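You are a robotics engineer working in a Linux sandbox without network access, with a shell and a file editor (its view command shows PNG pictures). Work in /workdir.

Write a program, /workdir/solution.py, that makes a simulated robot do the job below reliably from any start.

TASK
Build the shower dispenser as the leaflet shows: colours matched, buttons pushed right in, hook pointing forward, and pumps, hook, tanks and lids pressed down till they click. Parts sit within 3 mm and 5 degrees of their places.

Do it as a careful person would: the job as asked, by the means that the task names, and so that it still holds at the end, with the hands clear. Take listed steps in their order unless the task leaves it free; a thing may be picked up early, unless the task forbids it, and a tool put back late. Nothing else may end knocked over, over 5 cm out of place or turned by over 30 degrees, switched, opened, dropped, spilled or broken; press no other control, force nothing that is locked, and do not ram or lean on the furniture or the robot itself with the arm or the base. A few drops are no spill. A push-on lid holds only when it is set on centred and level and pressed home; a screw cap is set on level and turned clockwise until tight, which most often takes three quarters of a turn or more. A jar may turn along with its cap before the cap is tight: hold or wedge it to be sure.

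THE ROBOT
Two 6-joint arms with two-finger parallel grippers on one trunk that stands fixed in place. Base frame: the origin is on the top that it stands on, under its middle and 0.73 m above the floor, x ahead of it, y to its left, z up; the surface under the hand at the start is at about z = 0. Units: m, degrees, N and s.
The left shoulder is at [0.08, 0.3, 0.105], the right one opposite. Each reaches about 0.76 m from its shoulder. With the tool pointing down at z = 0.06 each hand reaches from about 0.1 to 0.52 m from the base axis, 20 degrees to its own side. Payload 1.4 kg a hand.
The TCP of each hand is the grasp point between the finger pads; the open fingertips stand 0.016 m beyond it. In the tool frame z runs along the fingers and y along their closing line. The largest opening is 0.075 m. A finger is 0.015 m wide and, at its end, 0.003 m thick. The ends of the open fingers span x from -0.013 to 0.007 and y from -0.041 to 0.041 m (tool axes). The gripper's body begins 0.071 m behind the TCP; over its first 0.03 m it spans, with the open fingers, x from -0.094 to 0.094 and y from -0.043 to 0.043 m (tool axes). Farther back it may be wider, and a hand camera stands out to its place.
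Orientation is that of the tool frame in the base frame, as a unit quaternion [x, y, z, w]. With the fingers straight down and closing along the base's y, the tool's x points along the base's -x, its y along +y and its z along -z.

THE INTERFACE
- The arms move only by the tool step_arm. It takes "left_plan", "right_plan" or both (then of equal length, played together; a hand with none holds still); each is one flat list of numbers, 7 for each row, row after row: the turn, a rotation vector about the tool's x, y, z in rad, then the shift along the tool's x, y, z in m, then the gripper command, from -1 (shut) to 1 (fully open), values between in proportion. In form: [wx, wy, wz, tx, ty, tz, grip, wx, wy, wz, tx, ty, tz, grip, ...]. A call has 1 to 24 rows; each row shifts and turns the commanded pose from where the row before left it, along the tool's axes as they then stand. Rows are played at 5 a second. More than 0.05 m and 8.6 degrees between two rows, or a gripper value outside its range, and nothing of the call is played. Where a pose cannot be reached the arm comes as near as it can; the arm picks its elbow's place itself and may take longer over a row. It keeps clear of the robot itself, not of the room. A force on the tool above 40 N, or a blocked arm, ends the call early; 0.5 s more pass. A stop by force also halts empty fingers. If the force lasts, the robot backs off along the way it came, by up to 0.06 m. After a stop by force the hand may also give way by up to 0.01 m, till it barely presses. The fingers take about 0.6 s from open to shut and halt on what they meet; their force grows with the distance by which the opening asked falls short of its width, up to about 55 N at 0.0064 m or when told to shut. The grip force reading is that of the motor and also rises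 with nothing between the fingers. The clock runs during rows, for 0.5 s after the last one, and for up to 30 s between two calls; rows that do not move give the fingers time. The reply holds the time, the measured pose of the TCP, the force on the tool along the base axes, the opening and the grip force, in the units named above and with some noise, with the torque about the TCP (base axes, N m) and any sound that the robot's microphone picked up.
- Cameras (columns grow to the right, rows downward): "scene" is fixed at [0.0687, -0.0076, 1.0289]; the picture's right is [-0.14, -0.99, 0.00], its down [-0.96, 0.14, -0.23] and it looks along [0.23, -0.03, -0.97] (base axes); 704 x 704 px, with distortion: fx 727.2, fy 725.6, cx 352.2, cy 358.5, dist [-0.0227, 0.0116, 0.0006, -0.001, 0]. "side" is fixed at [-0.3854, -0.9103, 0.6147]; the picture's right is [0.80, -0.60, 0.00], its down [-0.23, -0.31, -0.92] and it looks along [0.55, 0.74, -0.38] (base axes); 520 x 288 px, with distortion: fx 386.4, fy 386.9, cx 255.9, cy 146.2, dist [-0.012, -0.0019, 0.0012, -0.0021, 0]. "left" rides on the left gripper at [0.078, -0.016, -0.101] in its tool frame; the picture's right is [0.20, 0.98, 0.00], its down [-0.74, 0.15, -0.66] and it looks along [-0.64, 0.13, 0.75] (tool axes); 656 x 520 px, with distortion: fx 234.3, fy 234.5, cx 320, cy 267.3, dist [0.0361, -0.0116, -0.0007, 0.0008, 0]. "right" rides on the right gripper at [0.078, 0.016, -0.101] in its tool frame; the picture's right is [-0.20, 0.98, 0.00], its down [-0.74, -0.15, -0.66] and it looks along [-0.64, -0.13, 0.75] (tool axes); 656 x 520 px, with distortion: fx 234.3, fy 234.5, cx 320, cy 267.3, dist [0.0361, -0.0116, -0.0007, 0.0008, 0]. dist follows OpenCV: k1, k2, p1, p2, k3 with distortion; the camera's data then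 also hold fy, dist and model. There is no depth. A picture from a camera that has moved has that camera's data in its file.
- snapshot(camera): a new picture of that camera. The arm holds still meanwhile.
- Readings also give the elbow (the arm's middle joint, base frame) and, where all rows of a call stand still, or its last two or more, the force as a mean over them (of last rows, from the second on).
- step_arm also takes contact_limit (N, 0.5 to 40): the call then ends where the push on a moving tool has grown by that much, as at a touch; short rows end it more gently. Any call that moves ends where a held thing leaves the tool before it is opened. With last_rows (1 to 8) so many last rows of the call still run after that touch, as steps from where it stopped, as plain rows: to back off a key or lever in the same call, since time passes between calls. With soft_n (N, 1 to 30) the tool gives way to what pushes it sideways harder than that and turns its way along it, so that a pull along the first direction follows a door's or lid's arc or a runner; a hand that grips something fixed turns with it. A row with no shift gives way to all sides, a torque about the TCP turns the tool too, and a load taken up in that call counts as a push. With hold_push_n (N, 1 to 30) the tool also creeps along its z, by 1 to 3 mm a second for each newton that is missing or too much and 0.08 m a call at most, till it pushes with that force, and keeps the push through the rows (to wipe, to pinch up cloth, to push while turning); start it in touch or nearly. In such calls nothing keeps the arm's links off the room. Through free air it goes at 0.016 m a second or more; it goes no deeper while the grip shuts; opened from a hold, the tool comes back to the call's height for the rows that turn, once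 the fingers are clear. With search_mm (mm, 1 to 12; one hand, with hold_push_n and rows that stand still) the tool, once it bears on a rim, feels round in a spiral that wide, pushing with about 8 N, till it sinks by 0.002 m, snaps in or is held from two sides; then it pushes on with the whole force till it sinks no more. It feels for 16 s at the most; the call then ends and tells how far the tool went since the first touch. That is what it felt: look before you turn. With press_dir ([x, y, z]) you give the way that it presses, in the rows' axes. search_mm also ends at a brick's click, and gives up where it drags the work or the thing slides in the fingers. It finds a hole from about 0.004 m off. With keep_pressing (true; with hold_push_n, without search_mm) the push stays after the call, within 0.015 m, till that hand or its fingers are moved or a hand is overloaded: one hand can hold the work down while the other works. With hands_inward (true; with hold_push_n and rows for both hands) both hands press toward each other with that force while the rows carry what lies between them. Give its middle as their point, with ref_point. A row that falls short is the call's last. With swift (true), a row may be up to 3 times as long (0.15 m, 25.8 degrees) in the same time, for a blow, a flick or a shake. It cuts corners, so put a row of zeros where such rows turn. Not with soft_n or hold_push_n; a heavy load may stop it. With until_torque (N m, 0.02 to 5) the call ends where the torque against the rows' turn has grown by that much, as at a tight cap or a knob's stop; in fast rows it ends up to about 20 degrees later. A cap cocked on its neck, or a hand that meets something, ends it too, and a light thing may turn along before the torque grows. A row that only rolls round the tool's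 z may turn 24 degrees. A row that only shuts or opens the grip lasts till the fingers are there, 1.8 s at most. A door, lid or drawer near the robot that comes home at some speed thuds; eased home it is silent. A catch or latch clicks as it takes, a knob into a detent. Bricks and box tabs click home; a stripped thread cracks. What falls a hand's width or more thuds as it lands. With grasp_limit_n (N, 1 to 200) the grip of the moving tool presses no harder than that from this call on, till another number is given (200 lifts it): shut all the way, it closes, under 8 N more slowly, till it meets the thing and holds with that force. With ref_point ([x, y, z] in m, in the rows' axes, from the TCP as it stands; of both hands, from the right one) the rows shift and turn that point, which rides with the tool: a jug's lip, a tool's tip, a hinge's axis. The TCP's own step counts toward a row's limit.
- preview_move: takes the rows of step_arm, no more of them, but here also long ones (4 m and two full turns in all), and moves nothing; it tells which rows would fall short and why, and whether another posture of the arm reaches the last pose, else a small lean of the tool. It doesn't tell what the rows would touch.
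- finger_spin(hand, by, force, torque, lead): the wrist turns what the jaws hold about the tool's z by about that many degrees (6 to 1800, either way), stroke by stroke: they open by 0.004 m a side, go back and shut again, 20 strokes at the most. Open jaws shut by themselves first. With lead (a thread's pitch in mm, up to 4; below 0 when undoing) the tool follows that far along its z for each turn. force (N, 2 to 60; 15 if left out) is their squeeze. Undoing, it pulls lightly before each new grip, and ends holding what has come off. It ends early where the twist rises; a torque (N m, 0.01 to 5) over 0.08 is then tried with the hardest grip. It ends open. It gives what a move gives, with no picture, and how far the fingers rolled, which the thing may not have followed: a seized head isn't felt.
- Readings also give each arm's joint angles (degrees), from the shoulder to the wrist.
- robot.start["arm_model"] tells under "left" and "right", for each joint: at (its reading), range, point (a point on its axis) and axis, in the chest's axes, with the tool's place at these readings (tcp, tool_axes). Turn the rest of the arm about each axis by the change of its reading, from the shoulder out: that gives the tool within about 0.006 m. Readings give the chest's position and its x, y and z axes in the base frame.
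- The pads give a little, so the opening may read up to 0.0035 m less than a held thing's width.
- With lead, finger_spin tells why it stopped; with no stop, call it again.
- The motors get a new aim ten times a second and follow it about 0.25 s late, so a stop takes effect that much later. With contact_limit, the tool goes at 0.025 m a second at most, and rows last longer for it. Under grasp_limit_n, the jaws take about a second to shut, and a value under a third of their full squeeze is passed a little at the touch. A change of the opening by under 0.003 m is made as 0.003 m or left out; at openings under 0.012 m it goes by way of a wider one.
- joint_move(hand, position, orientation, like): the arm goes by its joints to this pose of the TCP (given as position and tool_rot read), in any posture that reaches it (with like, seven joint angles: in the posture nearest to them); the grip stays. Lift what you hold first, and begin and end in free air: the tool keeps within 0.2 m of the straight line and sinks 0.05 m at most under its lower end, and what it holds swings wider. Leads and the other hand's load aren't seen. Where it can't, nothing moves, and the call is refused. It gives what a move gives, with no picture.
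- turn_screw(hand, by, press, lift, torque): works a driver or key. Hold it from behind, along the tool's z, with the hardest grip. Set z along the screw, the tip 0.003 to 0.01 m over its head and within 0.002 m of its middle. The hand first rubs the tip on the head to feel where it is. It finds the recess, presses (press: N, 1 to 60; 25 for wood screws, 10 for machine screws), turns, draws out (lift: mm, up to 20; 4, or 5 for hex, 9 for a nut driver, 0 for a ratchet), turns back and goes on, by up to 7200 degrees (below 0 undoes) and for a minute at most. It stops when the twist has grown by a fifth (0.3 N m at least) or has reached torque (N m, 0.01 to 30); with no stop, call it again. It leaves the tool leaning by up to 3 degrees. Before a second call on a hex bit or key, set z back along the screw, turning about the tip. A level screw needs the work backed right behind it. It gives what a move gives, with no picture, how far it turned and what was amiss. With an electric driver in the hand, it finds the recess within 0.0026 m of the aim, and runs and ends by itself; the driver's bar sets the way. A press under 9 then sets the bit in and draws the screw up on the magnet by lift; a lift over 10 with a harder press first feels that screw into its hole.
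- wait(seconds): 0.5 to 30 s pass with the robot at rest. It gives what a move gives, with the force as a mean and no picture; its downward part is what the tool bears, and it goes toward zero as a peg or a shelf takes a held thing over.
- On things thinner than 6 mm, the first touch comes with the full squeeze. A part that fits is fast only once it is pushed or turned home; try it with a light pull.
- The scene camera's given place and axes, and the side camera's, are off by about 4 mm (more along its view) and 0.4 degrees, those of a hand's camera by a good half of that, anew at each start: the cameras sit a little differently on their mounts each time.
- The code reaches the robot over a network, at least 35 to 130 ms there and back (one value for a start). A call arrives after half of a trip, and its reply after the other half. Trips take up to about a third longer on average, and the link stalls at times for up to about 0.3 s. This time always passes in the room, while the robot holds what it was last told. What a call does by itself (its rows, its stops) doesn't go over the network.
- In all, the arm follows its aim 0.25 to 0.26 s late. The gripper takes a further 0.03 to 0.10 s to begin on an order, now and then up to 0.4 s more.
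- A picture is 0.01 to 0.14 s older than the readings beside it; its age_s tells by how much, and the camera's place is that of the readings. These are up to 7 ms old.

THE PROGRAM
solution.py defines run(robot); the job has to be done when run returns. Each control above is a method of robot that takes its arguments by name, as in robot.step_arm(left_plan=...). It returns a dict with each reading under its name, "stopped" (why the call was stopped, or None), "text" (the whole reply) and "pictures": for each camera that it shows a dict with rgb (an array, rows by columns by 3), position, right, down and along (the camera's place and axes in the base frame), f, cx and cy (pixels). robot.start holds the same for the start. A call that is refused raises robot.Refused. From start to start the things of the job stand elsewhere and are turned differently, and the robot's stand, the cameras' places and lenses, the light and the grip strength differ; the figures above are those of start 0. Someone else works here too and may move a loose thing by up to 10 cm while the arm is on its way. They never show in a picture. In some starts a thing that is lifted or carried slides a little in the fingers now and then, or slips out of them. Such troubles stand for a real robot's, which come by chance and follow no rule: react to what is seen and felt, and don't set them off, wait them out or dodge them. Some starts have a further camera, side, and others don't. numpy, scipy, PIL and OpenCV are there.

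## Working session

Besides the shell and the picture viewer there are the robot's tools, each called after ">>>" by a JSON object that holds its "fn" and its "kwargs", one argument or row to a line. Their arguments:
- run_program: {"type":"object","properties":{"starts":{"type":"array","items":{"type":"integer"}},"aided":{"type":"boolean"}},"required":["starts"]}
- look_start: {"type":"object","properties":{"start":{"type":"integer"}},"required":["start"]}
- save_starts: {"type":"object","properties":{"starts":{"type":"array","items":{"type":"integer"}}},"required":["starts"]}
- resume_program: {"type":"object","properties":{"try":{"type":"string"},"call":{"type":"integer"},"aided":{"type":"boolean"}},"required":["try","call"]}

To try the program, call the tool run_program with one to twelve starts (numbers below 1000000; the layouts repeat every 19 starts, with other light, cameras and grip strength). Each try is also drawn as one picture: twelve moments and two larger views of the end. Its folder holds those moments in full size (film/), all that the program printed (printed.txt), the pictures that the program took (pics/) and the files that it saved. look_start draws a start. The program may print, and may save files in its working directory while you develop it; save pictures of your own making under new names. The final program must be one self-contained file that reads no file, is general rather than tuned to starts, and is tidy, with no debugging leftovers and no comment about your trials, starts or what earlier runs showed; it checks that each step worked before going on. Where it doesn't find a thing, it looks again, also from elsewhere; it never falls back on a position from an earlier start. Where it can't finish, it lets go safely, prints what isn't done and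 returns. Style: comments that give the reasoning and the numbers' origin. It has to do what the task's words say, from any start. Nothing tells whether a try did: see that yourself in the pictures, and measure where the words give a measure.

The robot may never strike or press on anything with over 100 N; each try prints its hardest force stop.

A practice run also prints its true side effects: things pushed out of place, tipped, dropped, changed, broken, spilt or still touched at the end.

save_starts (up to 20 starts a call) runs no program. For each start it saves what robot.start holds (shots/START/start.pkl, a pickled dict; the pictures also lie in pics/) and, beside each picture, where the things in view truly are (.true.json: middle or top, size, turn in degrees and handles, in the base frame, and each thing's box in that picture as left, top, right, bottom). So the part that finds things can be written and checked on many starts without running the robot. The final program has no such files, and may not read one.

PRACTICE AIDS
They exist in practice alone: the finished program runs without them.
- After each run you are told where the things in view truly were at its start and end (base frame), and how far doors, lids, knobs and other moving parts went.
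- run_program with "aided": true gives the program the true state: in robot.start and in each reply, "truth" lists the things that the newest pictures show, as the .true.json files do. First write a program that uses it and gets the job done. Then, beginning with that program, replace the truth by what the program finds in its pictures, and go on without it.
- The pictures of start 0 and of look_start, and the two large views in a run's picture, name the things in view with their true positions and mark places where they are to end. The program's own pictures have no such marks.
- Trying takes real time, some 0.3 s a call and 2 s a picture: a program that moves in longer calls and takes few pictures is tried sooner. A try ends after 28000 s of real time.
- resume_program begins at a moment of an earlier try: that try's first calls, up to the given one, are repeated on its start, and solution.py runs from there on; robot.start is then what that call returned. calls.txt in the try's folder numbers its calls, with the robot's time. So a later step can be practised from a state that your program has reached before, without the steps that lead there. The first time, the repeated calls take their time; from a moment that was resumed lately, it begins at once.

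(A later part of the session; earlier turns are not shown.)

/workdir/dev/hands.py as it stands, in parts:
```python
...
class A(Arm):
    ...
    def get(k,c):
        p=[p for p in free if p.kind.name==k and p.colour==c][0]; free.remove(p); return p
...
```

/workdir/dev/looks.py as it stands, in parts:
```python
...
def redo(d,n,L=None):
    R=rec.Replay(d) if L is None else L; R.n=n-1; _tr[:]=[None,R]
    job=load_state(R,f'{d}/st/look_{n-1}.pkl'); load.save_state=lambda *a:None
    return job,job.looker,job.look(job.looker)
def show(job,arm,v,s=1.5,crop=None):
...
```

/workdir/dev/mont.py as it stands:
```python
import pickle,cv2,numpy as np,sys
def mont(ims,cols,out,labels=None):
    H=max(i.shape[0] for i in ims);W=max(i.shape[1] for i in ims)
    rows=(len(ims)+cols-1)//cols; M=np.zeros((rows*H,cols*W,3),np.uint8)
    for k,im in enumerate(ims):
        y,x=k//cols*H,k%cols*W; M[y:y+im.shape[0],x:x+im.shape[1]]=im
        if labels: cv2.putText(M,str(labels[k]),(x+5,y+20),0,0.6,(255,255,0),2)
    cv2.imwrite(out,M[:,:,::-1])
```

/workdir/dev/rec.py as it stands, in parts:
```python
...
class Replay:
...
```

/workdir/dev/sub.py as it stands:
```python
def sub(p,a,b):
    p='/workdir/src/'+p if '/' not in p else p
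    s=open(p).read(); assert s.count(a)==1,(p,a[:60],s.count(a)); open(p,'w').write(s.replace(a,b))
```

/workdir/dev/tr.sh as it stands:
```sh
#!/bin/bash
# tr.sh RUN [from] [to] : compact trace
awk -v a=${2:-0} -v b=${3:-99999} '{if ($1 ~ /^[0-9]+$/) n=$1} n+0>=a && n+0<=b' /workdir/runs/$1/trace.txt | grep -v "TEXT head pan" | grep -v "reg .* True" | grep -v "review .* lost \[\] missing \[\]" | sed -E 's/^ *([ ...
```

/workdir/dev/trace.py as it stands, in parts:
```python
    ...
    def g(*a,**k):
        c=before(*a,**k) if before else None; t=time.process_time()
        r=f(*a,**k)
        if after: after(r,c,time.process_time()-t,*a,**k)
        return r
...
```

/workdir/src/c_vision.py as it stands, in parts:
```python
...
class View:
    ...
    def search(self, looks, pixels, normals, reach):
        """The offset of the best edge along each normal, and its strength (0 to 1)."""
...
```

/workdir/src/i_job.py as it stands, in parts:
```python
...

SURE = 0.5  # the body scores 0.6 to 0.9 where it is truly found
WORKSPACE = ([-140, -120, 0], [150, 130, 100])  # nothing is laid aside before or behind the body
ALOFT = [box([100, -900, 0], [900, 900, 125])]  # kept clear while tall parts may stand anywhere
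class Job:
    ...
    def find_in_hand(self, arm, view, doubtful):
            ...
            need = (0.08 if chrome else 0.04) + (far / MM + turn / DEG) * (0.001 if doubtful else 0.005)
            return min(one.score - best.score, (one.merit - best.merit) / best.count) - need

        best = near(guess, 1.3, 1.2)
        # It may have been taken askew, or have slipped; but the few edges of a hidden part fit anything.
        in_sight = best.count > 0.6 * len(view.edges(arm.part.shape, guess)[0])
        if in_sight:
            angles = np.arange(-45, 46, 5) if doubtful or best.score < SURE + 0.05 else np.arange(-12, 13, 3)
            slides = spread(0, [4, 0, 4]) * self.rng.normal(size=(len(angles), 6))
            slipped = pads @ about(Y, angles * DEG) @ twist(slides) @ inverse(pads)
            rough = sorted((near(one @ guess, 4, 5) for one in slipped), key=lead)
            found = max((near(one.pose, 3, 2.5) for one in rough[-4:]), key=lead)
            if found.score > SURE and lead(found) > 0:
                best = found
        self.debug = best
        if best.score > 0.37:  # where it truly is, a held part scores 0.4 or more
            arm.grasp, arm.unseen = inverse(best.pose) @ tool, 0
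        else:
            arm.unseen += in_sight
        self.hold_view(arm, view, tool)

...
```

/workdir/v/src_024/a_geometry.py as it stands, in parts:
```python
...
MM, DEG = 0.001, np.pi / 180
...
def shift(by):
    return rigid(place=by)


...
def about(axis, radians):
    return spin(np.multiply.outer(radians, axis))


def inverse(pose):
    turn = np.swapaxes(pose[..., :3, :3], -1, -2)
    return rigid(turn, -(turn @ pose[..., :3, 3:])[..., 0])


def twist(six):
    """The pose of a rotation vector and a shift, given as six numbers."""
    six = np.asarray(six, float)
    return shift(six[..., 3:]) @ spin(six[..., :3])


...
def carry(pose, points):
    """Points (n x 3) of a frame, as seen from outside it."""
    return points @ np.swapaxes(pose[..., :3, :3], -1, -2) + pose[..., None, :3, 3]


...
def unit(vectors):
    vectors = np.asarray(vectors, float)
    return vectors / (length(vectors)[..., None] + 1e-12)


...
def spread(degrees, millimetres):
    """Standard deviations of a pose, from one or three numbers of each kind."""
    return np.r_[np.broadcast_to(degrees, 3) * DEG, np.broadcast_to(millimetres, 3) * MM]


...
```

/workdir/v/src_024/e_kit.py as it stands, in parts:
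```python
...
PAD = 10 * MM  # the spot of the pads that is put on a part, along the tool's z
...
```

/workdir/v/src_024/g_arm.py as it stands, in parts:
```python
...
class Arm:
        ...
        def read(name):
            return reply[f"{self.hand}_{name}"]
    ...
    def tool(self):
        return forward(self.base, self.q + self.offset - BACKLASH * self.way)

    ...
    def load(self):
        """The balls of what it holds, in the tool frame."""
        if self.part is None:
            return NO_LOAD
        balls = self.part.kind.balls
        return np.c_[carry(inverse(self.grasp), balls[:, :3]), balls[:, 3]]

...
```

```bash
cd /workdir/dev; cat hands.py; python3 looks.py ../runs/024_start58 466 469 478 483 2>&1 | cut -c1-150
```

```text
"""hands.py KIND [step] : in-hand tracking, as it was and after a made-up slide"""
from load import *
from multiprocessing import Pool
KINDS={k.name:k for k in STEPS}
class A(Arm):
    def __init__(s): pass
    def tool(s): return s.t
def setup(e,kind):
    job=Job.__new__(Job); job.bench=b=Bench(); b.body=e['body']; job.rng=np.random.default_rng(1); free=list(b.parts)
    def get(k,c):
        p=[p for p in free if p.kind.name==k and p.colour==c][0]; free.remove(p); return p
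    for k,c,P in e['others']: get(k,c).pose=P
    a=A(); a.t=e['tool']; a.mount=e['mount']; a.gap=e['gap']; a.grasp=e['grasp']; a.part=get(kind,e['colour']); a.unseen=0
    v=View(dict(e['pic'],rgb=cv2.imdecode(e['pic']['rgb'],1)),a.t@a.mount); return job,a,v
def err(e,a):
    P=a.t@inverse(a.grasp); x=carry(P,np.array([[-0.0125,0,0.0015]])*(a.part.kind is HOOK))[0]
    return length(x-e['true'][0])/MM, abs(np.arccos(P[2,2])/DEG-e['true'][1])*(a.part.kind is not BUTTON)
def one(x):
    kind,e,seed=x; job,a,v=setup(e,kind); rng=np.random.default_rng(seed); t=time.process_time()
    job.find_in_hand(a,v,False); g=a.grasp; r0=(*err(e,a),job.debug.score,job.debug.count)
    down=inverse(a.t)[:3,:3]@-Z; s=np.r_[0,rng.uniform(-12,12)*DEG,0,(unit(down*[1,0,1]+0.4*rng.normal(size=3)*[1,0,1]))*rng.uniform(3,9)*MM]
    a.grasp=g@shift(PAD*Z)@twist(s)@shift(-PAD*Z); job.find_in_hand(a,v,False)
    P,Q=inverse(g),inverse(a.grasp); n=a.part.kind.nose[None]
    return e['id'],r0,(length(carry(P,n)-carry(Q,n))[0]/MM,apart(P,Q)[1]/DEG,job.debug.score),time.process_time()-t
if __name__=='__main__':
    cv2.setNumThreads(1); kind=sys.argv[1]; E=pickle.load(open(f'hands_{kind}.pkl','rb'))[::int(sys.argv[2]) if len(sys.argv)>2 else 1]
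    with Pool(2) as P: res=P.map(one,[(kind,e,i) for i,e in enumerate(E)])
    a=np.array([r[1] for r in res]); b=np.array([r[2] for r in res]); pc=lambda x,q:np.round(np.percentile(x,q),2)
    print(kind,len(res),'err',pc(a[:,0],[50,90]),'tilt',pc(a[:,1],[50,90]),'score',pc(a[:,2],[2,10,50]),'count',pc(a[:,3],[10,50]),'cpu %.1f'%np.mean([r[3] for r in res]))
    print(' off:',' '.join('%s(%.0f,%.0f,%.2f)'%(r[0][1:],*r[1][:3]) for r in res if r[1][0]>4.5 or r[1][1]>6)[:520])
    ok=(b[:,0]<2)&(b[:,1]<4); print(' slides found %.2f; scores of the missed'%ok.mean(),pc(b[~ok,2],[10,50,90]) if (~ok).any() else '')
    pickle.dump(res,open('/tmp/res_hands.pkl','wb'))
 466    0.0   reg right True 0.77/39 x2 [ 0.00  0.04 -0.01  0.05 -0.06  0.08] 0.1s
 466    0.0   hand 0.75/123 [ 0.48 -24.52  0.85  1.93  0.28  7.38] gap 53.3
 466    0.0     true [ 106. -160.   80.] tilt 65 yaw 173.0, est-true [-0.2 -0.6 -0.3]
 469    0.0   reg right True 0.80/221 x2 [-0.45  0.47  0.29  2.15  1.27  1.26] 0.1s
 469    0.0   hand 0.15/123 [ 0.00  0.00  0.00  0.00 -0.00  0.00] gap 53.4
 469    0.0     true [-85. 159.  62.] tilt 55 yaw 5.0, est-true [-4.8 -0.2 45.7]
 478    0.0   reg right True 0.71/92 x2 [-0.88  0.30 -0.14  0.06  1.82 -3.66] 0.1s
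 478    0.0   hand 0.27/121 [ 0.00  0.00  0.00  0.00 -0.00  0.00] gap 53.4
 478    0.0     true [  74. -179.   59.] tilt 63 yaw 100.0, est-true [ -2.8 -12.   41. ]
 483    0.0   reg right True 0.71/84 x2 [-0.08  0.04 -0.11  0.81  0.41  0.51] 0.1s
 483    0.0   hand 0.50/124 [-0.18  0.84 -0.09 -0.11 -0.29 22.67] gap 53.0
 483    0.0     true [  70. -162.   66.] tilt 91 yaw -132.0, est-true [  0.1 -26.3  -0.9]
```

View /workdir/v/a.png

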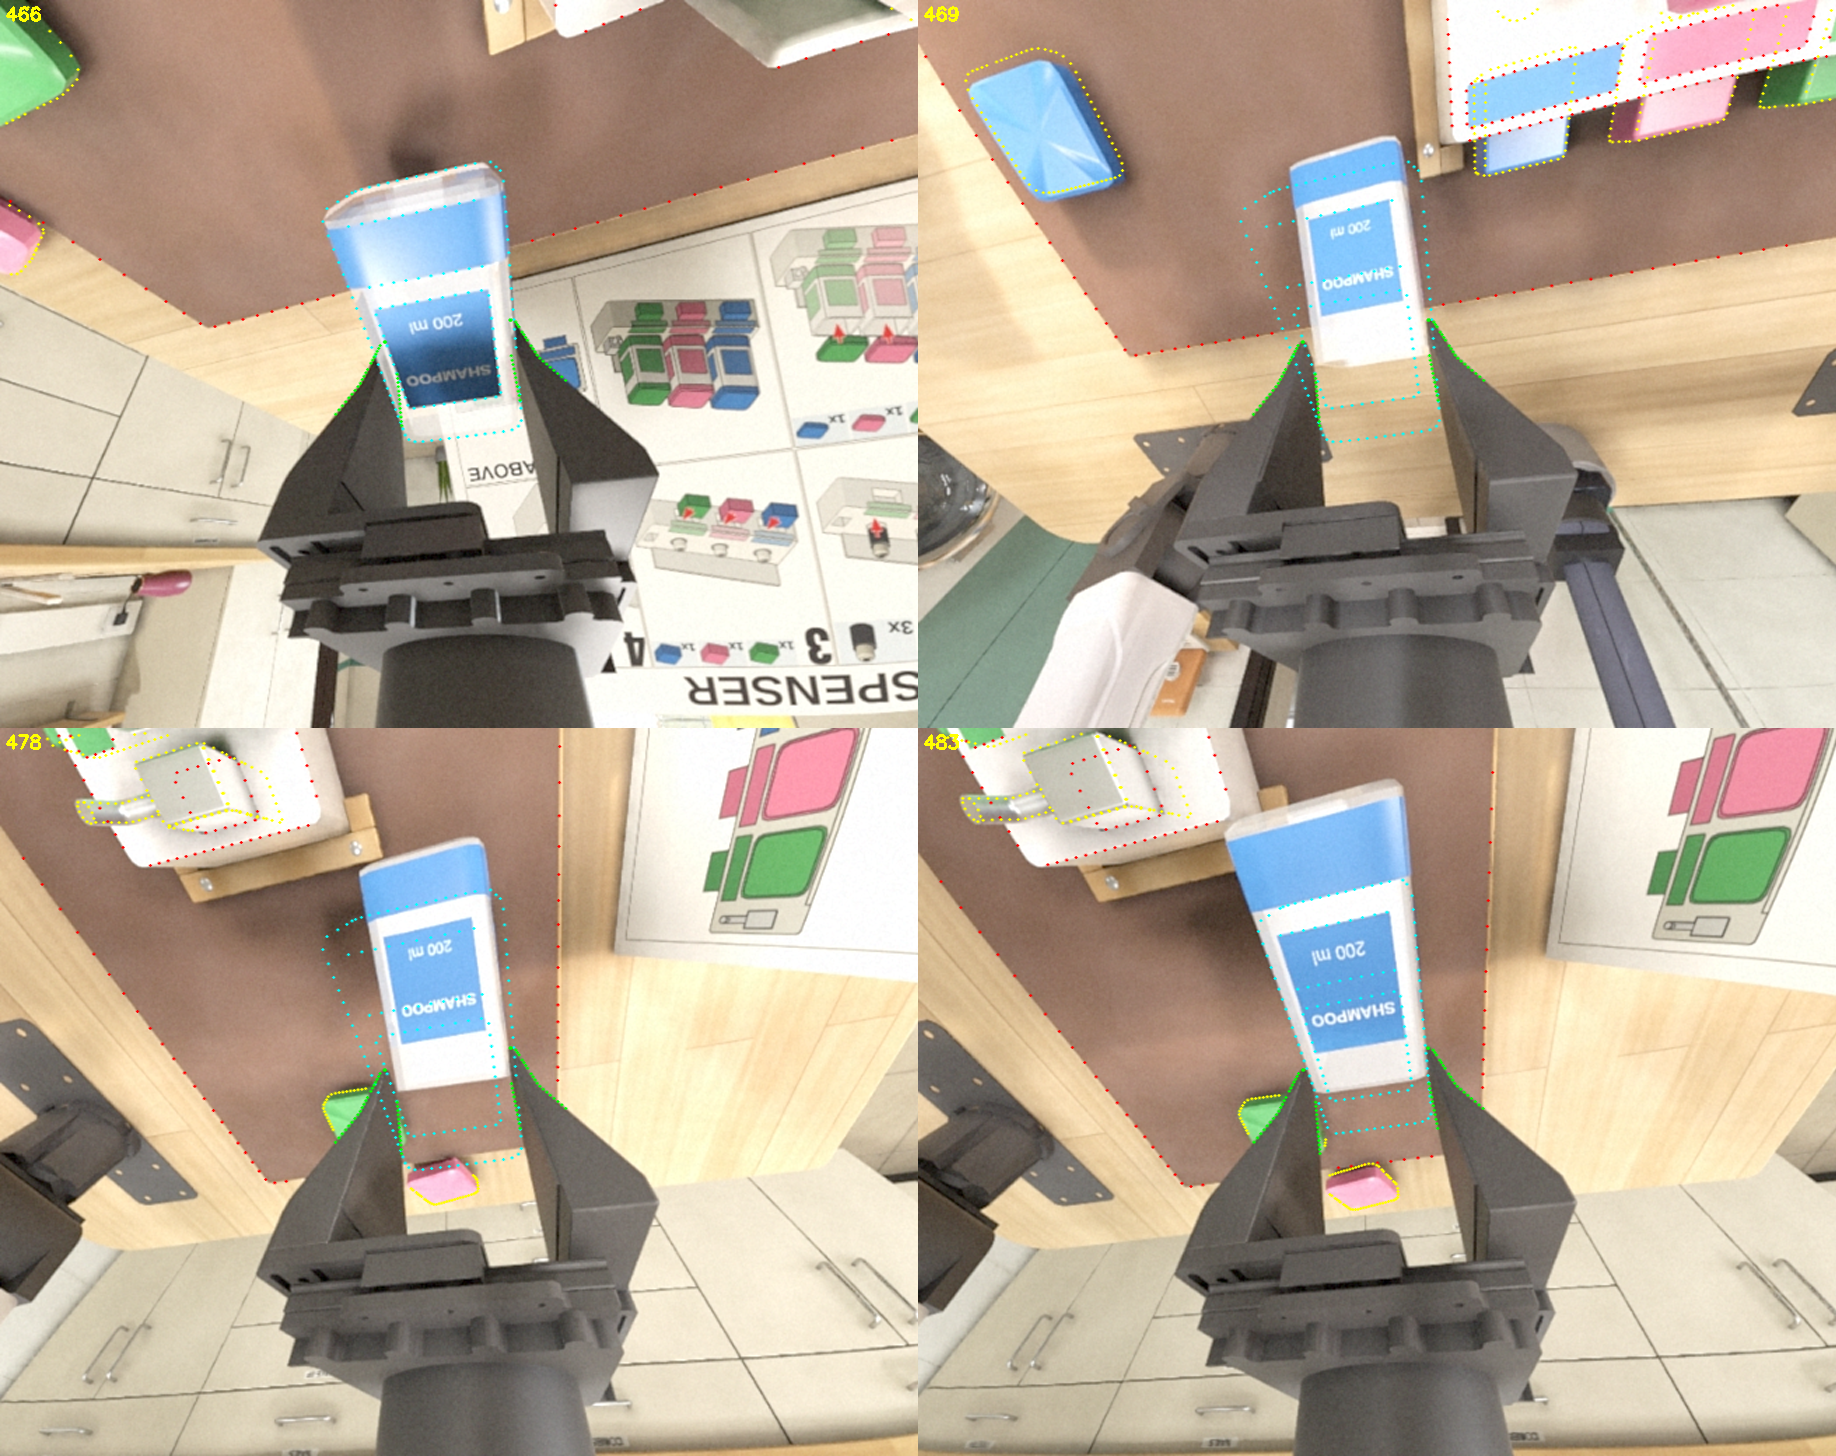

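```bash
cd /workdir/dev; python3 - <<'E'
from sub import sub
sub('i_job.py','''            slides = spread(0, [4, 0, 4]) * self.rng.normal(size=(len(angles), 6))
            slipped = pads @ about(Y, angles * DEG) @ twist(slides) @ inverse(pads)
''','''            spots = self.rng.normal(size=(len(angles), 3)) * 4 * MM
            if best.score < HELD:  # then the pads may be on any spot of it
                angles = np.tile(angles, 9)
                anywhere = self.rng.uniform(-1, 1, (len(angles) - len(spots), 3)) * arm.part.kind.half
                spots = np.vstack([spots, carry(inverse(pads) @ guess, anywhere)])
            slipped = pads @ about(Y, angles * DEG) @ shift(-spots * [1, 0, 1]) @ inverse(pads)
''')
sub('i_job.py','''        if best.score > 0.37:  # where it truly is, a held part scores 0.4 or more
''','''        if best.score > HELD:
''')
sub('i_job.py','''SURE = 0.5  # the body scores 0.6 to 0.9 where it is truly found
''','''SURE = 0.5   # the body scores 0.6 to 0.9 where it is truly found,
HELD = 0.37  # and a part in the fingers 0.4 or more
''')
E
for i in 1; do ( time python3 looks.py ../runs/024_start58 469 474 478 483 ) 2>&1 | grep -E "hand|true|real" | cut -c1-150; done
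python3 - <<'E'
s=open('hands.py').read()
s=s.replace("    a.grasp=g@shift(PAD*Z)@twist(s)@shift(-PAD*Z); job","    if os.environ.get('BIG'): s[1]*=2.5; s[3:]=unit(s[3:])*rng.uniform(0.5,1.2)*a.part.kind.half.min()\n    a.grasp=g@shift(PAD*Z)@twist(s)@shift(-PAD*Z); job")
open('hands.py','w').write(s)
E
python3 -c "
import pickle
for k in 'tank lid pump button hook'.split(): print(k,len(pickle.load(open(f'hands_{k}.pkl','rb'))))"
```

```text
 469    0.0   hand 0.81/136 [-2.39 -38.63 -1.53  6.64  1.21 38.33] gap 53.4
 469    0.0     true [-85. 159.  62.] tilt 55 yaw 5.0, est-true [-0.  -0.4  0.4]
 474    0.0   hand 0.83/130 [-2.88 -28.18 -0.53 12.32  1.36 35.65] gap 53.4
 474    0.0     true [-91. 160.  59.] tilt 62 yaw 7.0, est-true [-0.7 -0.1  0.1]
 478    0.0   hand 0.80/130 [-2.08 -28.49 -0.26 12.35  1.06 35.41] gap 53.4
 478    0.0     true [  74. -179.   59.] tilt 63 yaw 100.0, est-true [-0.7 -1.   0.6]
 483    0.0   hand 0.91/128 [-0.92  0.62 -0.18 25.54  0.27 23.73] gap 53.0
 483    0.0     true [  70. -162.   66.] tilt 91 yaw -132.0, est-true [ 0.3 -0.7 -0.1]
real	0m31.027s
tank 61
lid 35
pump 59
button 47
hook 181
```

```bash
cd /workdir/dev; for k in "tank 2" "lid 1" "pump 2" "button 2" "hook 4"; do BIG=1 timeout 280 python3 hands.py $k | cut -c1-260; done
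```

```text
tank 31 err [0.91 2.25] tilt [0.47 1.79] score [0.3  0.57 0.69] count [ 50. 115.] cpu 8.8
 off: 
 slides found 0.71; scores of the missed [0.19 0.3  0.71]
lid 35 err [1.06 1.6 ] tilt [0.73 2.45] score [0.62 0.75 0.89] count [37.8 44. ] cpu 1.7
 off: 
 slides found 0.51; scores of the missed [0.59 0.76 0.82]
pump 30 err [1.41 2.17] tilt [0.26 0.93] score [0.67 0.7  0.8 ] count [41.8 65. ] cpu 4.6
 off: 
 slides found 0.93; scores of the missed [0.66 0.72 0.79]
button 24 err [1.31 2.19] tilt [0. 0.] score [0.62 0.73 0.81] count [27.  41.5] cpu 3.5
 off: 
 slides found 0.58; scores of the missed [0.41 0.67 0.87]
hook 46 err [1.45 4.32] tilt [0.53 3.05] score [0.31 0.48 0.57] count [62. 67.] cpu 4.3
 off: 20.31:352(10,1,0.43) 22.80:420(8,16,0.52) 22.80:452(30,57,0.31) 22.80:471(30,57,0.30)
 slides found 0.17; scores of the missed [0.29 0.53 0.69]
```

```bash
cd /workdir/dev; for a in "88 248" "89 229" "91 138"; do set -- $a; echo "== $1 $2"; ./tr.sh 024_start$1 $(($2-16)) $(($2+1)) | cut -c1-170 | tail -19; done
```

```text
== 88 248
234 glide [-0.66 1.99 0.75] F [0.3 -0.1 1.7]
235 fingers 0.0 -> 35.1 50.3
236 glide [-0.14 0.96 -3.19] F [0 0.2 -2.3]
237 hand 0.81/30 [-0.04 -0.04 0.00 -0.80 -0.15 0.43] gap 35.1
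237 true [-105 -37 66] tilt 90 yaw 90.0, est-true [-0.3 -0.5 -1.3]
237 place SEAT19 [-40 -51 38] up[0 0 1] lean 60
240 hand 0.79/30 [0.01 -0.01 -0.03 -0.22 -0.10 0.61] gap 35.1
240 true [-78 -50 60] tilt 1 yaw -89.0, est-true [2.7 -0.6 0.5]
241 glide [1.38 0.4 -1.84] F [0.3 0.4 2.2]
243 settle x2 0.2 [0.17 0.10 0.17 -0.84 0.37 1.11]
244 hand 0.84/44 [0.06 -18.64 0.32 3.42 0.33 -5.76] gap 35.1
244 true [-63 -50 38] tilt 0 yaw -90.0, est-true [-3.6 -0.8 5.3]
246 glide [0.69 -0.26 -1.31] F [0.7 1.8 0.9]
247 glide [0.69 0.13 -3.36] F [1.8 -3.8 -0.4]
248 glide [1.85 -0.33 -3.28] F [-0.2 0.8 -2.9]
248 TROUBLE the green button has shifted in the fingers 
249 hand 0.55/44 [-0.15 -0.58 0.25 0.15 0.08 -0.97] gap 35.1
249 true [-78 -50 59] tilt 0 yaw -89.0, est-true [-4 -0.5 5.9]
249 place stage [-100 -40 23] up[0 0 1] lean 41
== 89 229
213 true [-118 287 50] tilt 1 yaw -159.0, est-true [-1 1.7 0.6]
213 place SEAT19 [-40 -51 38] up[0 0 1] lean 48
216 hand 0.88/31 [0.01 1.12 -0.05 -0.26 -0.12 0.75] gap 35.0
216 true [-79 -50 62] tilt 2 yaw 90.0, est-true [1.3 0.6 0.3]
217 glide [-0.79 0.12 -3.11] F [-0.1 -0.6 2.1]
221 settle x4 0.6 [-0.10 0.09 0.00 0.30 -0.40 0.27]
222 hand 0.62/31 [-0.10 0.51 0.08 -0.52 0.02 0.25] gap 35.0
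222 true [-63 -52 37] tilt 0 yaw 90.0, est-true [1.8 0.3 0.6]
222 gate [0.24 0.51 -0.07 1.32 -0.67 0.05]
223 glide [-0.2 -0.37 -0.05] F [-1.7 -0.5 2.5]
225 hand 0.79/21 [-0.12 13.80 0.16 -0.98 0.19 2.21] gap 35.0
225 true [-42 -52 37] tilt 0 yaw 90.0, est-true [1.5 0.8 -3.8]
227 glide [0.53 -1.44 -1.13] F [0 6.4 1.2]
228 glide [0.18 -0.75 -1.43] F [1.7 1 -1.8]
229 glide [-0.51 -1.29 -4.72] F [0.2 -1 -2.2]
229 TROUBLE the green button has shifted in the fingers 
230 hand 0.89/33 [0.21 0.51 -0.20 -0.26 -0.19 0.32] gap 35.0
230 true [-78 -53 56] tilt 1 yaw 90.0, est-true [1.3 0.6 -3.4]
230 place stage [-100 -0 31] up[-1 0 0] lean 26
== 91 138
123 pick pump [53 -148 24] up[-1 -0 -0] cost 3.9 right lean 10 w24 true [53 -148 24] tilt 90 yaw -102.0, est-true [0.1 0.1 -0.2]
123 pick blue tank [124 -197 39] up[-1 -0 -0] cost 1.0 right lean 40 w54 true [124 -197 39] tilt 90 yaw 2.0, est-true [-0.4 -0.1 -0]
123 pick blue tank [124 -197 39] up[-1 -0 -0] cost 1.0 right lean 40 w54 true [124 -197 39] tilt 90 yaw 2.0, est-true [-0.4 -0.1 -0]
126 pick blue tank [124 -199 38] up[-1 -0 0] cost 0.4 right lean 40 w54 true [124 -197 39] tilt 90 yaw 2.0, est-true [0.5 -2.2 -0.9]
127 settle x1 0.4 [0.09 0.14 0.21 0.06 -0.38 0.38]
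128 glide [-0.92 -0.44 -0.94] F [-0.3 -1.9 2.3]
129 fingers 0.0 -> 53.0 57.2
130 glide [-1.98 0.14 -4.28] F [0.5 -0.8 -2.6]
131 hand 0.09/62 [0.00 0.00 0.00 0.00 -0.00 0.00] gap 53.4
131 true [121 -197 71] tilt 77 yaw 1.0, est-true [2.2 -1.9 24.2]
131 place stage [-20 220 39] up[-1 0 0] lean 40
134 hand 0.11/62 [0.00 0.00 0.00 0.00 -0.00 0.00] gap 53.4
134 true [-23 215 67] tilt 76 yaw 60.0, est-true [0.8 2.4 25.6]
135 glide [5.94 13.49 20.6] F [1.1 4.6 6]
138 glide [-0.38 -0.6 -6.02] F [-2.3 -4.7 -2.3]
138 TROUBLE the right arm is held up 
139 hand 0.11/62 [0.00 0.00 0.00 0.00 -0.00 0.00] gap 53.4
139 true [-21 217 69] tilt 77 yaw 57.0, est-true [1.1 2 24.8]
139 place stage [-100 -0 39] up[-1 0 0] lean 40
```

```bash
cd /workdir/dev; python3 looks.py ../runs/024_start91 131 134 2>&1 | grep -E "hand|true" | cut -c1-150; cat > t69.py <<'E'
from looks import *
import load
ims=[]
for run,n in (('88',244),('89',225)):
    d='../runs/024_start'+run; R=rec.Replay(d)
    old=load.fit; log=[]
    def spy(views,shape,*a,**k):
        f=old(views,shape,*a,**k)
        if len(shape.points)<400: log.append(f)
        return f
    load.fit=spy
    job,arm,v=redo(d,n,R); load.fit=old
    print('first',log[0].score,log[0].count)
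    ims.append(show(job,arm,v,4,600)); arm.grasp=inverse(log[0].pose)@arm.tool(); ims.append(show(job,arm,v,4,600))
mont(ims,2,'../v/a.png')
E
python3 t69.py 2>&1 | grep -v "reg " | cut -c1-150
```

```text
 131    0.0   hand 0.09/62 [ 0.00  0.00  0.00  0.00 -0.00  0.00] gap 53.4
 131    0.0     true [ 121. -197.   71.] tilt 77 yaw 1.0, est-true [ 2.2 -1.9 24.2]
 134    0.0   hand 0.68/60 [-0.20 12.42  0.94 15.41  0.50 15.69] gap 53.4
 134    0.0     true [-23. 215.  67.] tilt 76 yaw 60.0, est-true [-0.4  0.4  0.9]
 244    0.0   hand 0.85/44 [-0.01 -18.67  0.32  3.40  0.33 -5.72] gap 35.1
 244    0.0     true [-63. -50.  38.] tilt 0 yaw -90.0, est-true [-3.6 -0.8  5.3]
Traceback (most recent call last):
  File "/workdir/dev/t69.py", line 13, in <module>
    print('first',log[0].score,log[0].count)
                  ~~~^^^
IndexError: list index out of range
```

View /workdir/v/a.png

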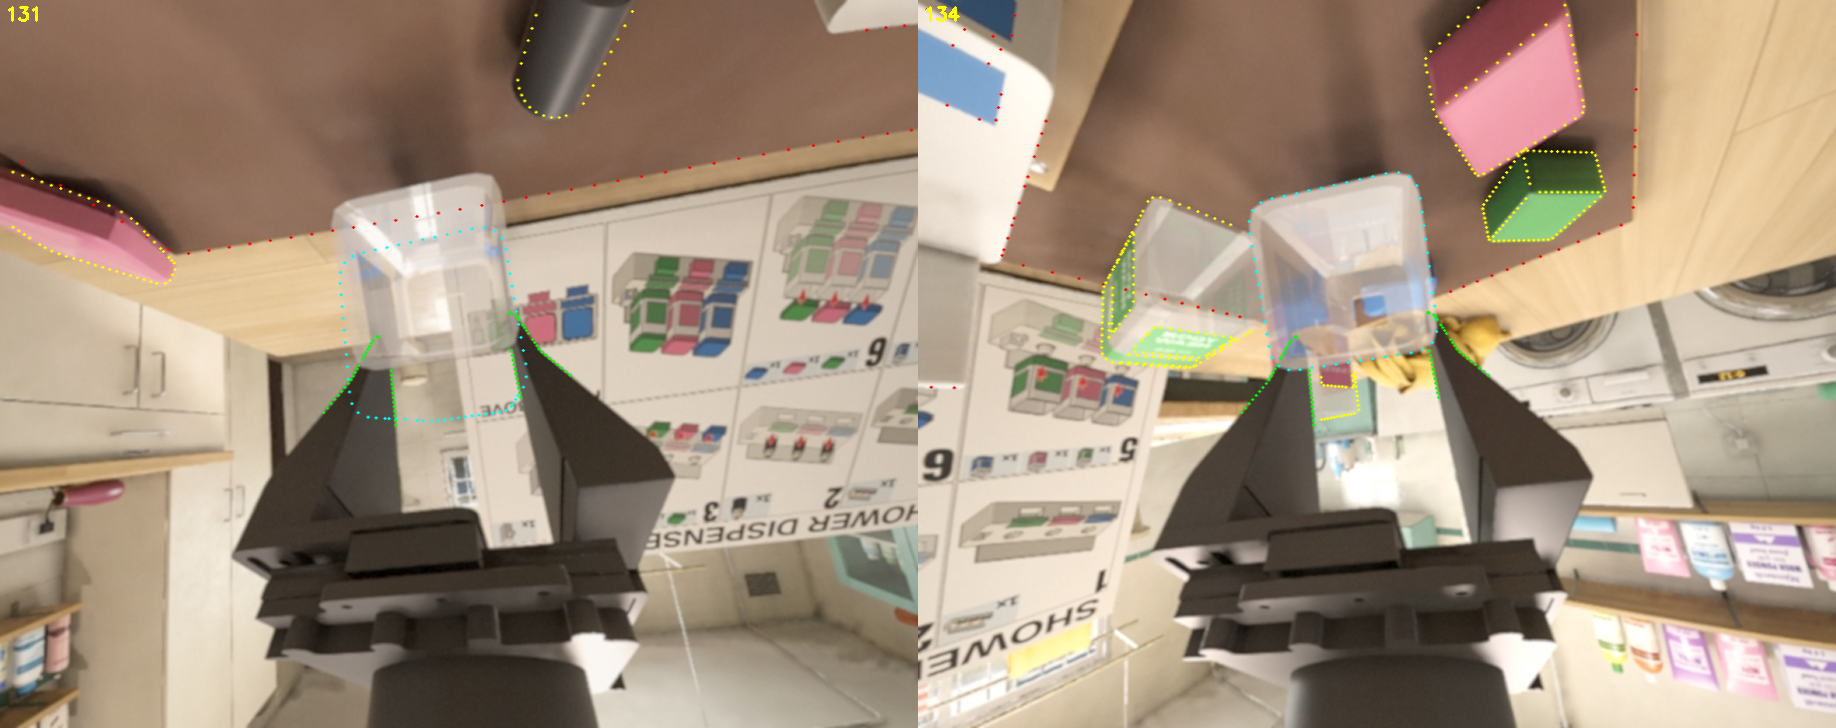

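```bash
cd /workdir/dev; sed -i 's/len(shape.points)<400/len(shape.solids)==1/' t69.py; python3 t69.py 2>&1 | grep -v "reg " | cut -c1-150
```

```text
 244    0.0   hand 0.85/44 [-0.01 -18.67  0.32  3.40  0.33 -5.72] gap 35.1
 244    0.0     true [-63. -50.  38.] tilt 0 yaw -90.0, est-true [-3.6 -0.8  5.3]
first 0.676651297660932 30
 225    0.0   hand 0.79/21 [-0.13 13.70  0.16 -0.94  0.19  2.15] gap 35.0
 225    0.0     true [-42. -52.  37.] tilt 0 yaw 90.0, est-true [ 1.4  0.8 -3.8]
first 0.5474071213139967 19
```

View /workdir/v/a.png

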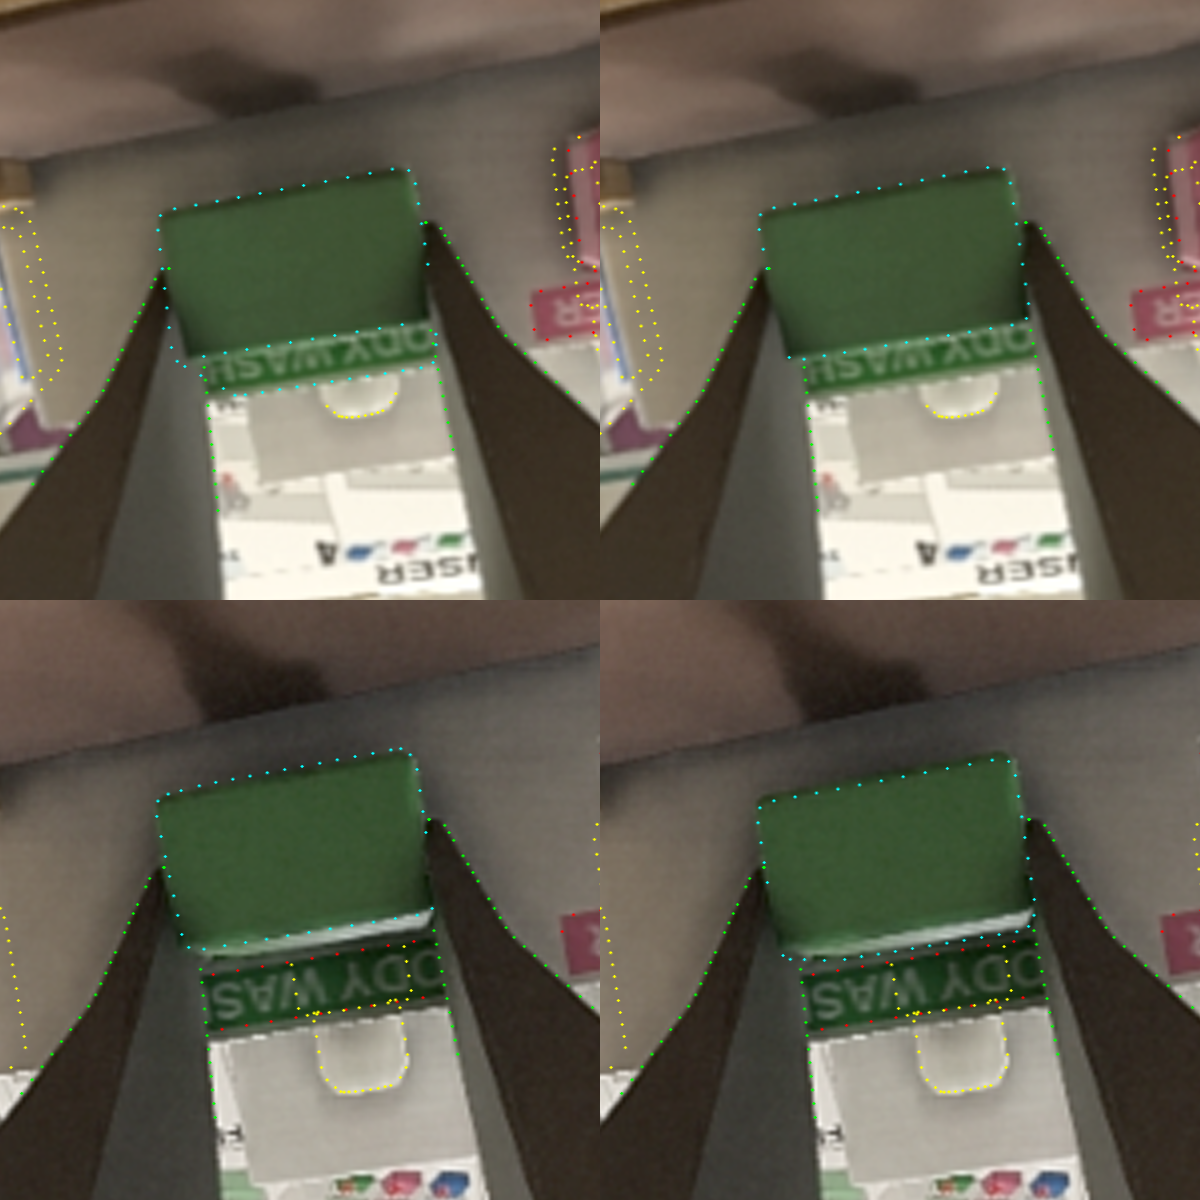

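```bash
cd /workdir/dev; for a in "80 519" "87 471"; do set -- $a; n=$(grep -n "place SEAT" ../runs/024_start$1/trace.txt | awk -v m=$2 '$2<m{x=$2} END{print x}'); echo "== $1 from $n"; ./tr.sh 024_start$1 $((n-14)) $(($2+12)) | grep -E "pick|place|hand|true|gate|sink|TROU" | cut -c1-130 | awk 'NR<=22 || /TROU/ || /sink/' | head -36; done
```

```text
== 80 from 384
372 measure -1.4 0.74/43 [0.40 -1.40 -1.90 1.38 -0.11 -0.48] true [-37 76 37] tilt 0 yaw -90.0, est-true [0.9 0.9 0.1]
372 HOME blue button true [-37 76 37] tilt 0 yaw -90.0, est-true [-0.5 1 0.6]
376 pick hook [-53 -168 20] up[-0 -1 0] cost 3.3 right lean 40 w24 true [-50 -180 20] tilt 90 yaw -72.0, est-true [-0.4 -0.4 -0.1]
376 pick hook [-53 -168 20] up[-0 -1 0] cost 3.3 right lean 40 w24 true [-50 -180 20] tilt 90 yaw -72.0, est-true [-0.4 -0.4 -0.1]
379 pick hook [-53 -167 20] up[-0.01 -1 0] cost 2.8 right lean 40 w24 true [-50 -180 20] tilt 90 yaw -72.0, est-true [1 1.2 -0]
384 hand 0.50/82 [0.78 -0.31 -0.24 -1.64 0.43 -0.94] gap 23.4
384 true [-52 -181 58] tilt 90 yaw -79.0, est-true [0.7 1.5 0.6]
384 place SEAT8 [5 -97 76] up[0 0 1] lean 50
387 hand 0.62/82 [-0.22 -0.08 0.30 -0.16 -0.16 0.57] gap 23.4
387 true [-8 -98 111] tilt 0 yaw -92.0, est-true [-0.1 -0.2 -1.3]
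393 hand 0.62/83 [-0.01 -2.04 0.13 -0.13 -0.19 -1.25] gap 23.0
393 true [-7 -97 91] tilt 0 yaw -91.0, est-true [-0.6 -1 -1.1]
396 hand 0.58/83 [-0.28 -1.90 0.46 -0.44 -0.05 -0.71] gap 23.0
396 true [-8 -97 90] tilt 3 yaw -91.0, est-true [-0.2 -0.9 -1.1]
398 hand 0.58/83 [0.01 -1.02 0.35 0.35 -0.12 -1.30] gap 23.0
398 true [-8 -97 89] tilt 4 yaw -90.0, est-true [-0.3 -1.5 0.2]
398 gate [-1.24 0.20 -0.11 -0.34 -1.06 0.67]
403 hand 0.59/75 [-0.18 0.37 0.55 -0.16 0.19 0.55] gap 23.0
403 true [-8 -95 85] tilt 6 yaw -90.0, est-true [-0.3 -1.8 0.2]
403 sink False [-0.3 0.67 7.56]
408 hand 0.58/83 [-0.01 0.75 -0.12 0.27 -0.05 0.25] gap 23.0
408 true [-9 -96 89] tilt 5 yaw -90.0, est-true [0.2 -0.8 0.1]
418 sink False [-0.55 0.66 7.91]
435 sink False [-0.76 0.87 7.83]
448 sink False [-0.86 0 6.85]
463 sink False [1.94 0.71 8.46]
476 sink False [-0.92 0.84 7.71]
490 sink False [-0.1 -0.28 7.56]
503 sink False [0.12 2.37 7.85]
515 sink False [-1.48 -0.48 7.32]
519 TROUBLE the hook does not go into its seat 
== 87 from 368
356 measure -0.8 0.82/44 [-0.45 -0.88 -0.93 0.79 0.52 -0.50] true [-37 -50 37] tilt 0 yaw -90.0, est-true [0.3 -0.5 0.1]
356 HOME green button true [-37 -50 37] tilt 0 yaw -90.0, est-true [-0.5 -1 0.6]
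359 pick hook [-70 -177 34] up[0 -0 1] cost 0.7 left lean 30 w16 true [-84 -177 36] tilt 0 yaw -90.0, est-true [1.1 -0.5 -0.5]
359 pick hook [-70 -177 34] up[0 -0 1] cost 0.7 left lean 30 w16 true [-84 -177 36] tilt 0 yaw -90.0, est-true [1.1 -0.5 -0.5]
363 pick hook [-71 -177 34] up[-0 -0 1] cost 0.1 left lean 30 w16 true [-84 -177 36] tilt 0 yaw -90.0, est-true [0.7 0.2 -0.5]
368 hand 0.81/49 [-0.38 -6.13 -0.83 -1.78 0.60 1.11] gap 15.1
368 true [-84 -178 76] tilt 0 yaw -90.0, est-true [-1.4 -1.5 -0.6]
368 place SEAT8 [5 -98 76] up[0 0 1] lean 36
370 hand 0.66/50 [-0.38 -0.22 0.01 -0.03 0.06 0.09] gap 15.1
370 true [-7 -96 108] tilt 6 yaw -91.0, est-true [-1.3 -1.3 -1.3]
373 hand 0.64/50 [-0.37 -0.32 -0.12 0.14 -0.05 -0.20] gap 15.1
373 true [-5 -96 90] tilt 6 yaw -90.0, est-true [-2 -1 -0.6]
373 gate [-0.67 0.56 0.30 0.95 0.51 0.78]
378 hand 0.64/49 [-0.33 -0.30 -0.01 -0.02 -0.00 -0.03] gap 15.1
378 true [-4 -97 83] tilt 8 yaw -90.0, est-true [-1.8 -1.6 -0.5]
378 sink False [2.17 -1.15 5.12]
384 hand 0.64/50 [-0.30 -0.28 -0.13 0.12 0.04 -0.16] gap 15.1
384 true [-6 -96 90] tilt 7 yaw -90.0, est-true [-1.8 -1.8 -0.3]
384 gate [-0.27 0.18 0.19 0.24 -0.28 1.12]
389 hand 0.68/49 [-0.28 -0.31 -0.21 -0.19 0.06 0.10] gap 15.1
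389 true [-5 -98 83] tilt 8 yaw -90.0, est-true [-2 -1.8 -0.6]
389 sink False [1.02 -2.3 4.97]
403 sink False [1.16 -1.89 4.71]
412 sink False [-0.54 -2.6 4.66]
423 sink False [3.4 -2.85 5.79]
433 sink False [0.34 -1.46 7.43]
443 sink False [1.89 -3 5.95]
455 sink False [3.22 -0.31 7.8]
467 sink False [-0.5 -3.27 5.59]
471 TROUBLE the hook does not go into its seat 
```

```bash
cd /workdir/dev; cat > t70.py <<'E'
import glob,re
for f in sorted(glob.glob('../runs/02[1-4]_*/trace.txt')):
    L=open(f).read().split('\n'); cur=None; out=[]
    for i,l in enumerate(L):
        m=re.search(r' pick (\w+( \w+)?) \[.*lean (\d+) w(\d+)',l)
        if m: 
            last=m; 
        if 'fingers 0.0 ->' in l and 'last' in dir() and last: cur=dict(name=last[1],w=last[4],rot=[],sinks=[],tilt=None); last=None; out.append(cur)
        if cur is None: continue
        m=re.search(r'hand (\S+)/(\d+) \[\s*(\S+)\s+(\S+)',l)
        if m and not cur['sinks'] and 'gate' not in cur: cur['rot'].append(float(m[4]))
        m=re.search(r'    true .* tilt (\d+) yaw (\S+),',l)
        if m and 'gate' not in cur: cur['tilt']=(int(m[1]),m[2])
        if ' gate ' in l: cur['gate']=1
        m=re.search(r' sink (\w+)',l)
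        if m: cur['sinks'].append(m[1][0])
        m=re.search(r'place SEAT.*lean (\d+)',l)
        if m: cur['lean']=m[1]
    for c in out:
        if c['name']=='hook' and c['sinks']: print(f[8:19],'w',c['w'],'lean',c['lean'],'tilt',c['tilt'],'sum %.1f'%sum(c['rot']),[round(r,1) for r in c['rot']],''.join(c['sinks']))
E
python3 t70.py
```

```text
021_start57 w 24 lean 40 tilt (1, '-90.0') sum 2.1 [0.2, 1.4, 0.5] T
021_start59 w 24 lean 50 tilt (1, '-91.0') sum -1.3 [-0.0, -1.0, -0.3] T
021_start60 w 16 lean 20 tilt (2, '-90.0') sum 0.2 [0.2, 0.0, 0.0] T
021_start63 w 16 lean 30 tilt (1, '-89.0') sum 0.5 [0.4, 0.0, 0.1] T
021_start64 w 24 lean 41 tilt (0, '-90.0') sum 1.4 [-0.5, 1.2, 0.7] T
022_start65 w 24 lean 40 tilt (1, '-90.0') sum 1.0 [-0.2, 1.0, 0.2] T
022_start66 w 16 lean 20 tilt (1, '-90.0') sum 0.2 [-0.2, 0.4, 0.0] T
022_start67 w 24 lean 40 tilt (2, '-89.0') sum 2.4 [0.3, 1.6, 0.6] T
022_start68 w 16 lean 30 tilt (1, '-91.0') sum -0.5 [-0.3, -0.1, -0.2] T
022_start70 w 16 lean 20 tilt (1, '-89.0') sum 0.2 [0.2, 0.0, 0.0] T
022_start71 w 16 lean 22 tilt (1, '-90.0') sum 0.5 [1.3, -0.8, 0.0] FFFT
022_start72 w 24 lean 40 tilt (2, '-89.0') sum 2.5 [0.0, 1.7, 0.7] T
022_start73 w 16 lean 10 tilt (1, '-90.0') sum 0.8 [0.3, 0.3, 0.1] FT
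022_start74 w 16 lean 11 tilt (1, '-90.0') sum 0.8 [0.4, 0.5, 0.0] T
022_start75 w 16 lean 20 tilt (2, '-90.0') sum -0.1 [-0.1, 0.0, 0.0] FFFT
022_start80 w 16 lean 11 tilt (5, '-90.0') sum 1.5 [1.3, 0.2, 0.0] FFFFFF
022_start80 w 16 lean 20 tilt (57, '-91.0') sum 0.0 [0.0, 0.0, 0.0, 0.0] FT
023_start58 w 24 lean 38 tilt (2, '-89.0') sum 2.2 [2.5, -0.2, -0.1] T
023_start61 w 24 lean 51 tilt (6, '-90.0') sum -7.4 [-1.2, -1.9, -1.6, -1.4, -1.4] FFFFFFFFF
023_start61 w 24 lean 51 tilt (3, '-92.0') sum -3.5 [-0.4, 0.4, -1.7, -0.6, -1.2] FFFFFFT
023_start68 w 16 lean 31 tilt (1, '-91.0') sum -1.1 [-0.5, -0.5, -0.2] T
023_start75 w 16 lean 20 tilt (1, '-90.0') sum 0.2 [0.2, 0.3, -0.4] T
023_start80 w 24 lean 52 tilt (1, '-91.0') sum -0.2 [-1.8, 1.2, 0.4] T
023_start81 w 24 lean 37 tilt (2, '-89.0') sum 3.1 [2.7, 0.4, 0.0, -0.0] T
023_start82 w 16 lean 30 tilt (1, '-89.0') sum -1.3 [-0.3, -0.6, -0.4] T
023_start83 w 24 lean 38 tilt (3, '-89.0') sum 3.4 [2.5, 0.7, 0.3] T
023_start84 w 16 lean 10 tilt (0, '-90.0') sum 0.2 [0.5, -0.1, -0.1] T
023_start85 w 16 lean 21 tilt (1, '-91.0') sum -1.2 [-0.8, -0.3, -0.1] FFFT
023_start86 w 24 lean 50 tilt (0, '-90.0') sum 0.0 [0.5, -0.5, 0.0] T
023_start87 w 16 lean 31 tilt (1, '-91.0') sum -1.8 [-0.6, -0.6, -0.6] T
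024_start58 w 24 lean 38 tilt (2, '-89.0') sum 2.4 [1.9, 0.2, 0.2] T
024_start61 w 24 lean 52 tilt (1, '-91.0') sum -0.4 [-2.1, 1.6, -0.8, 0.9] T
024_start68 w 16 lean 30 tilt (1, '-89.0') sum -1.3 [-0.2, -0.5, -0.7] T
024_start80 w 24 lean 50 tilt (4, '-90.0') sum -5.3 [-0.3, -0.1, -2.0, -1.9, -1.0] FFFFFFFFF
024_start80 w 24 lean 40 tilt (2, '-90.0') sum 2.6 [0.4, 1.5, 0.7] T
024_start85 w 16 lean 21 tilt (1, '-91.0') sum -0.7 [-0.9, -0.0, 0.3, -0.0] T
024_start86 w 24 lean 38 tilt (2, '-89.0') sum 2.4 [1.2, 0.9, 0.3] T
024_start87 w 16 lean 36 tilt (6, '-90.0') sum -6.7 [-6.1, -0.2, -0.3] FFFFFFFFF
024_start87 w 16 lean 30 tilt (1, '-89.0') sum -1.3 [-0.2, -0.6, -0.6] T
024_start88 w 24 lean 39 tilt (2, '-89.0') sum 2.3 [0.7, 1.1, 0.5] T
024_start89 w 16 lean 19 tilt (1, '-90.0') sum -0.7 [-0.8, 0.2, -0.1] T
024_start90 w 16 lean 10 tilt (0, '-91.0') sum 0.2 [0.1, -0.1, 0.1] T
024_start91 w 24 lean 40 tilt (0, '-89.0') sum 2.2 [0.3, 0.7, 1.1] FT
```

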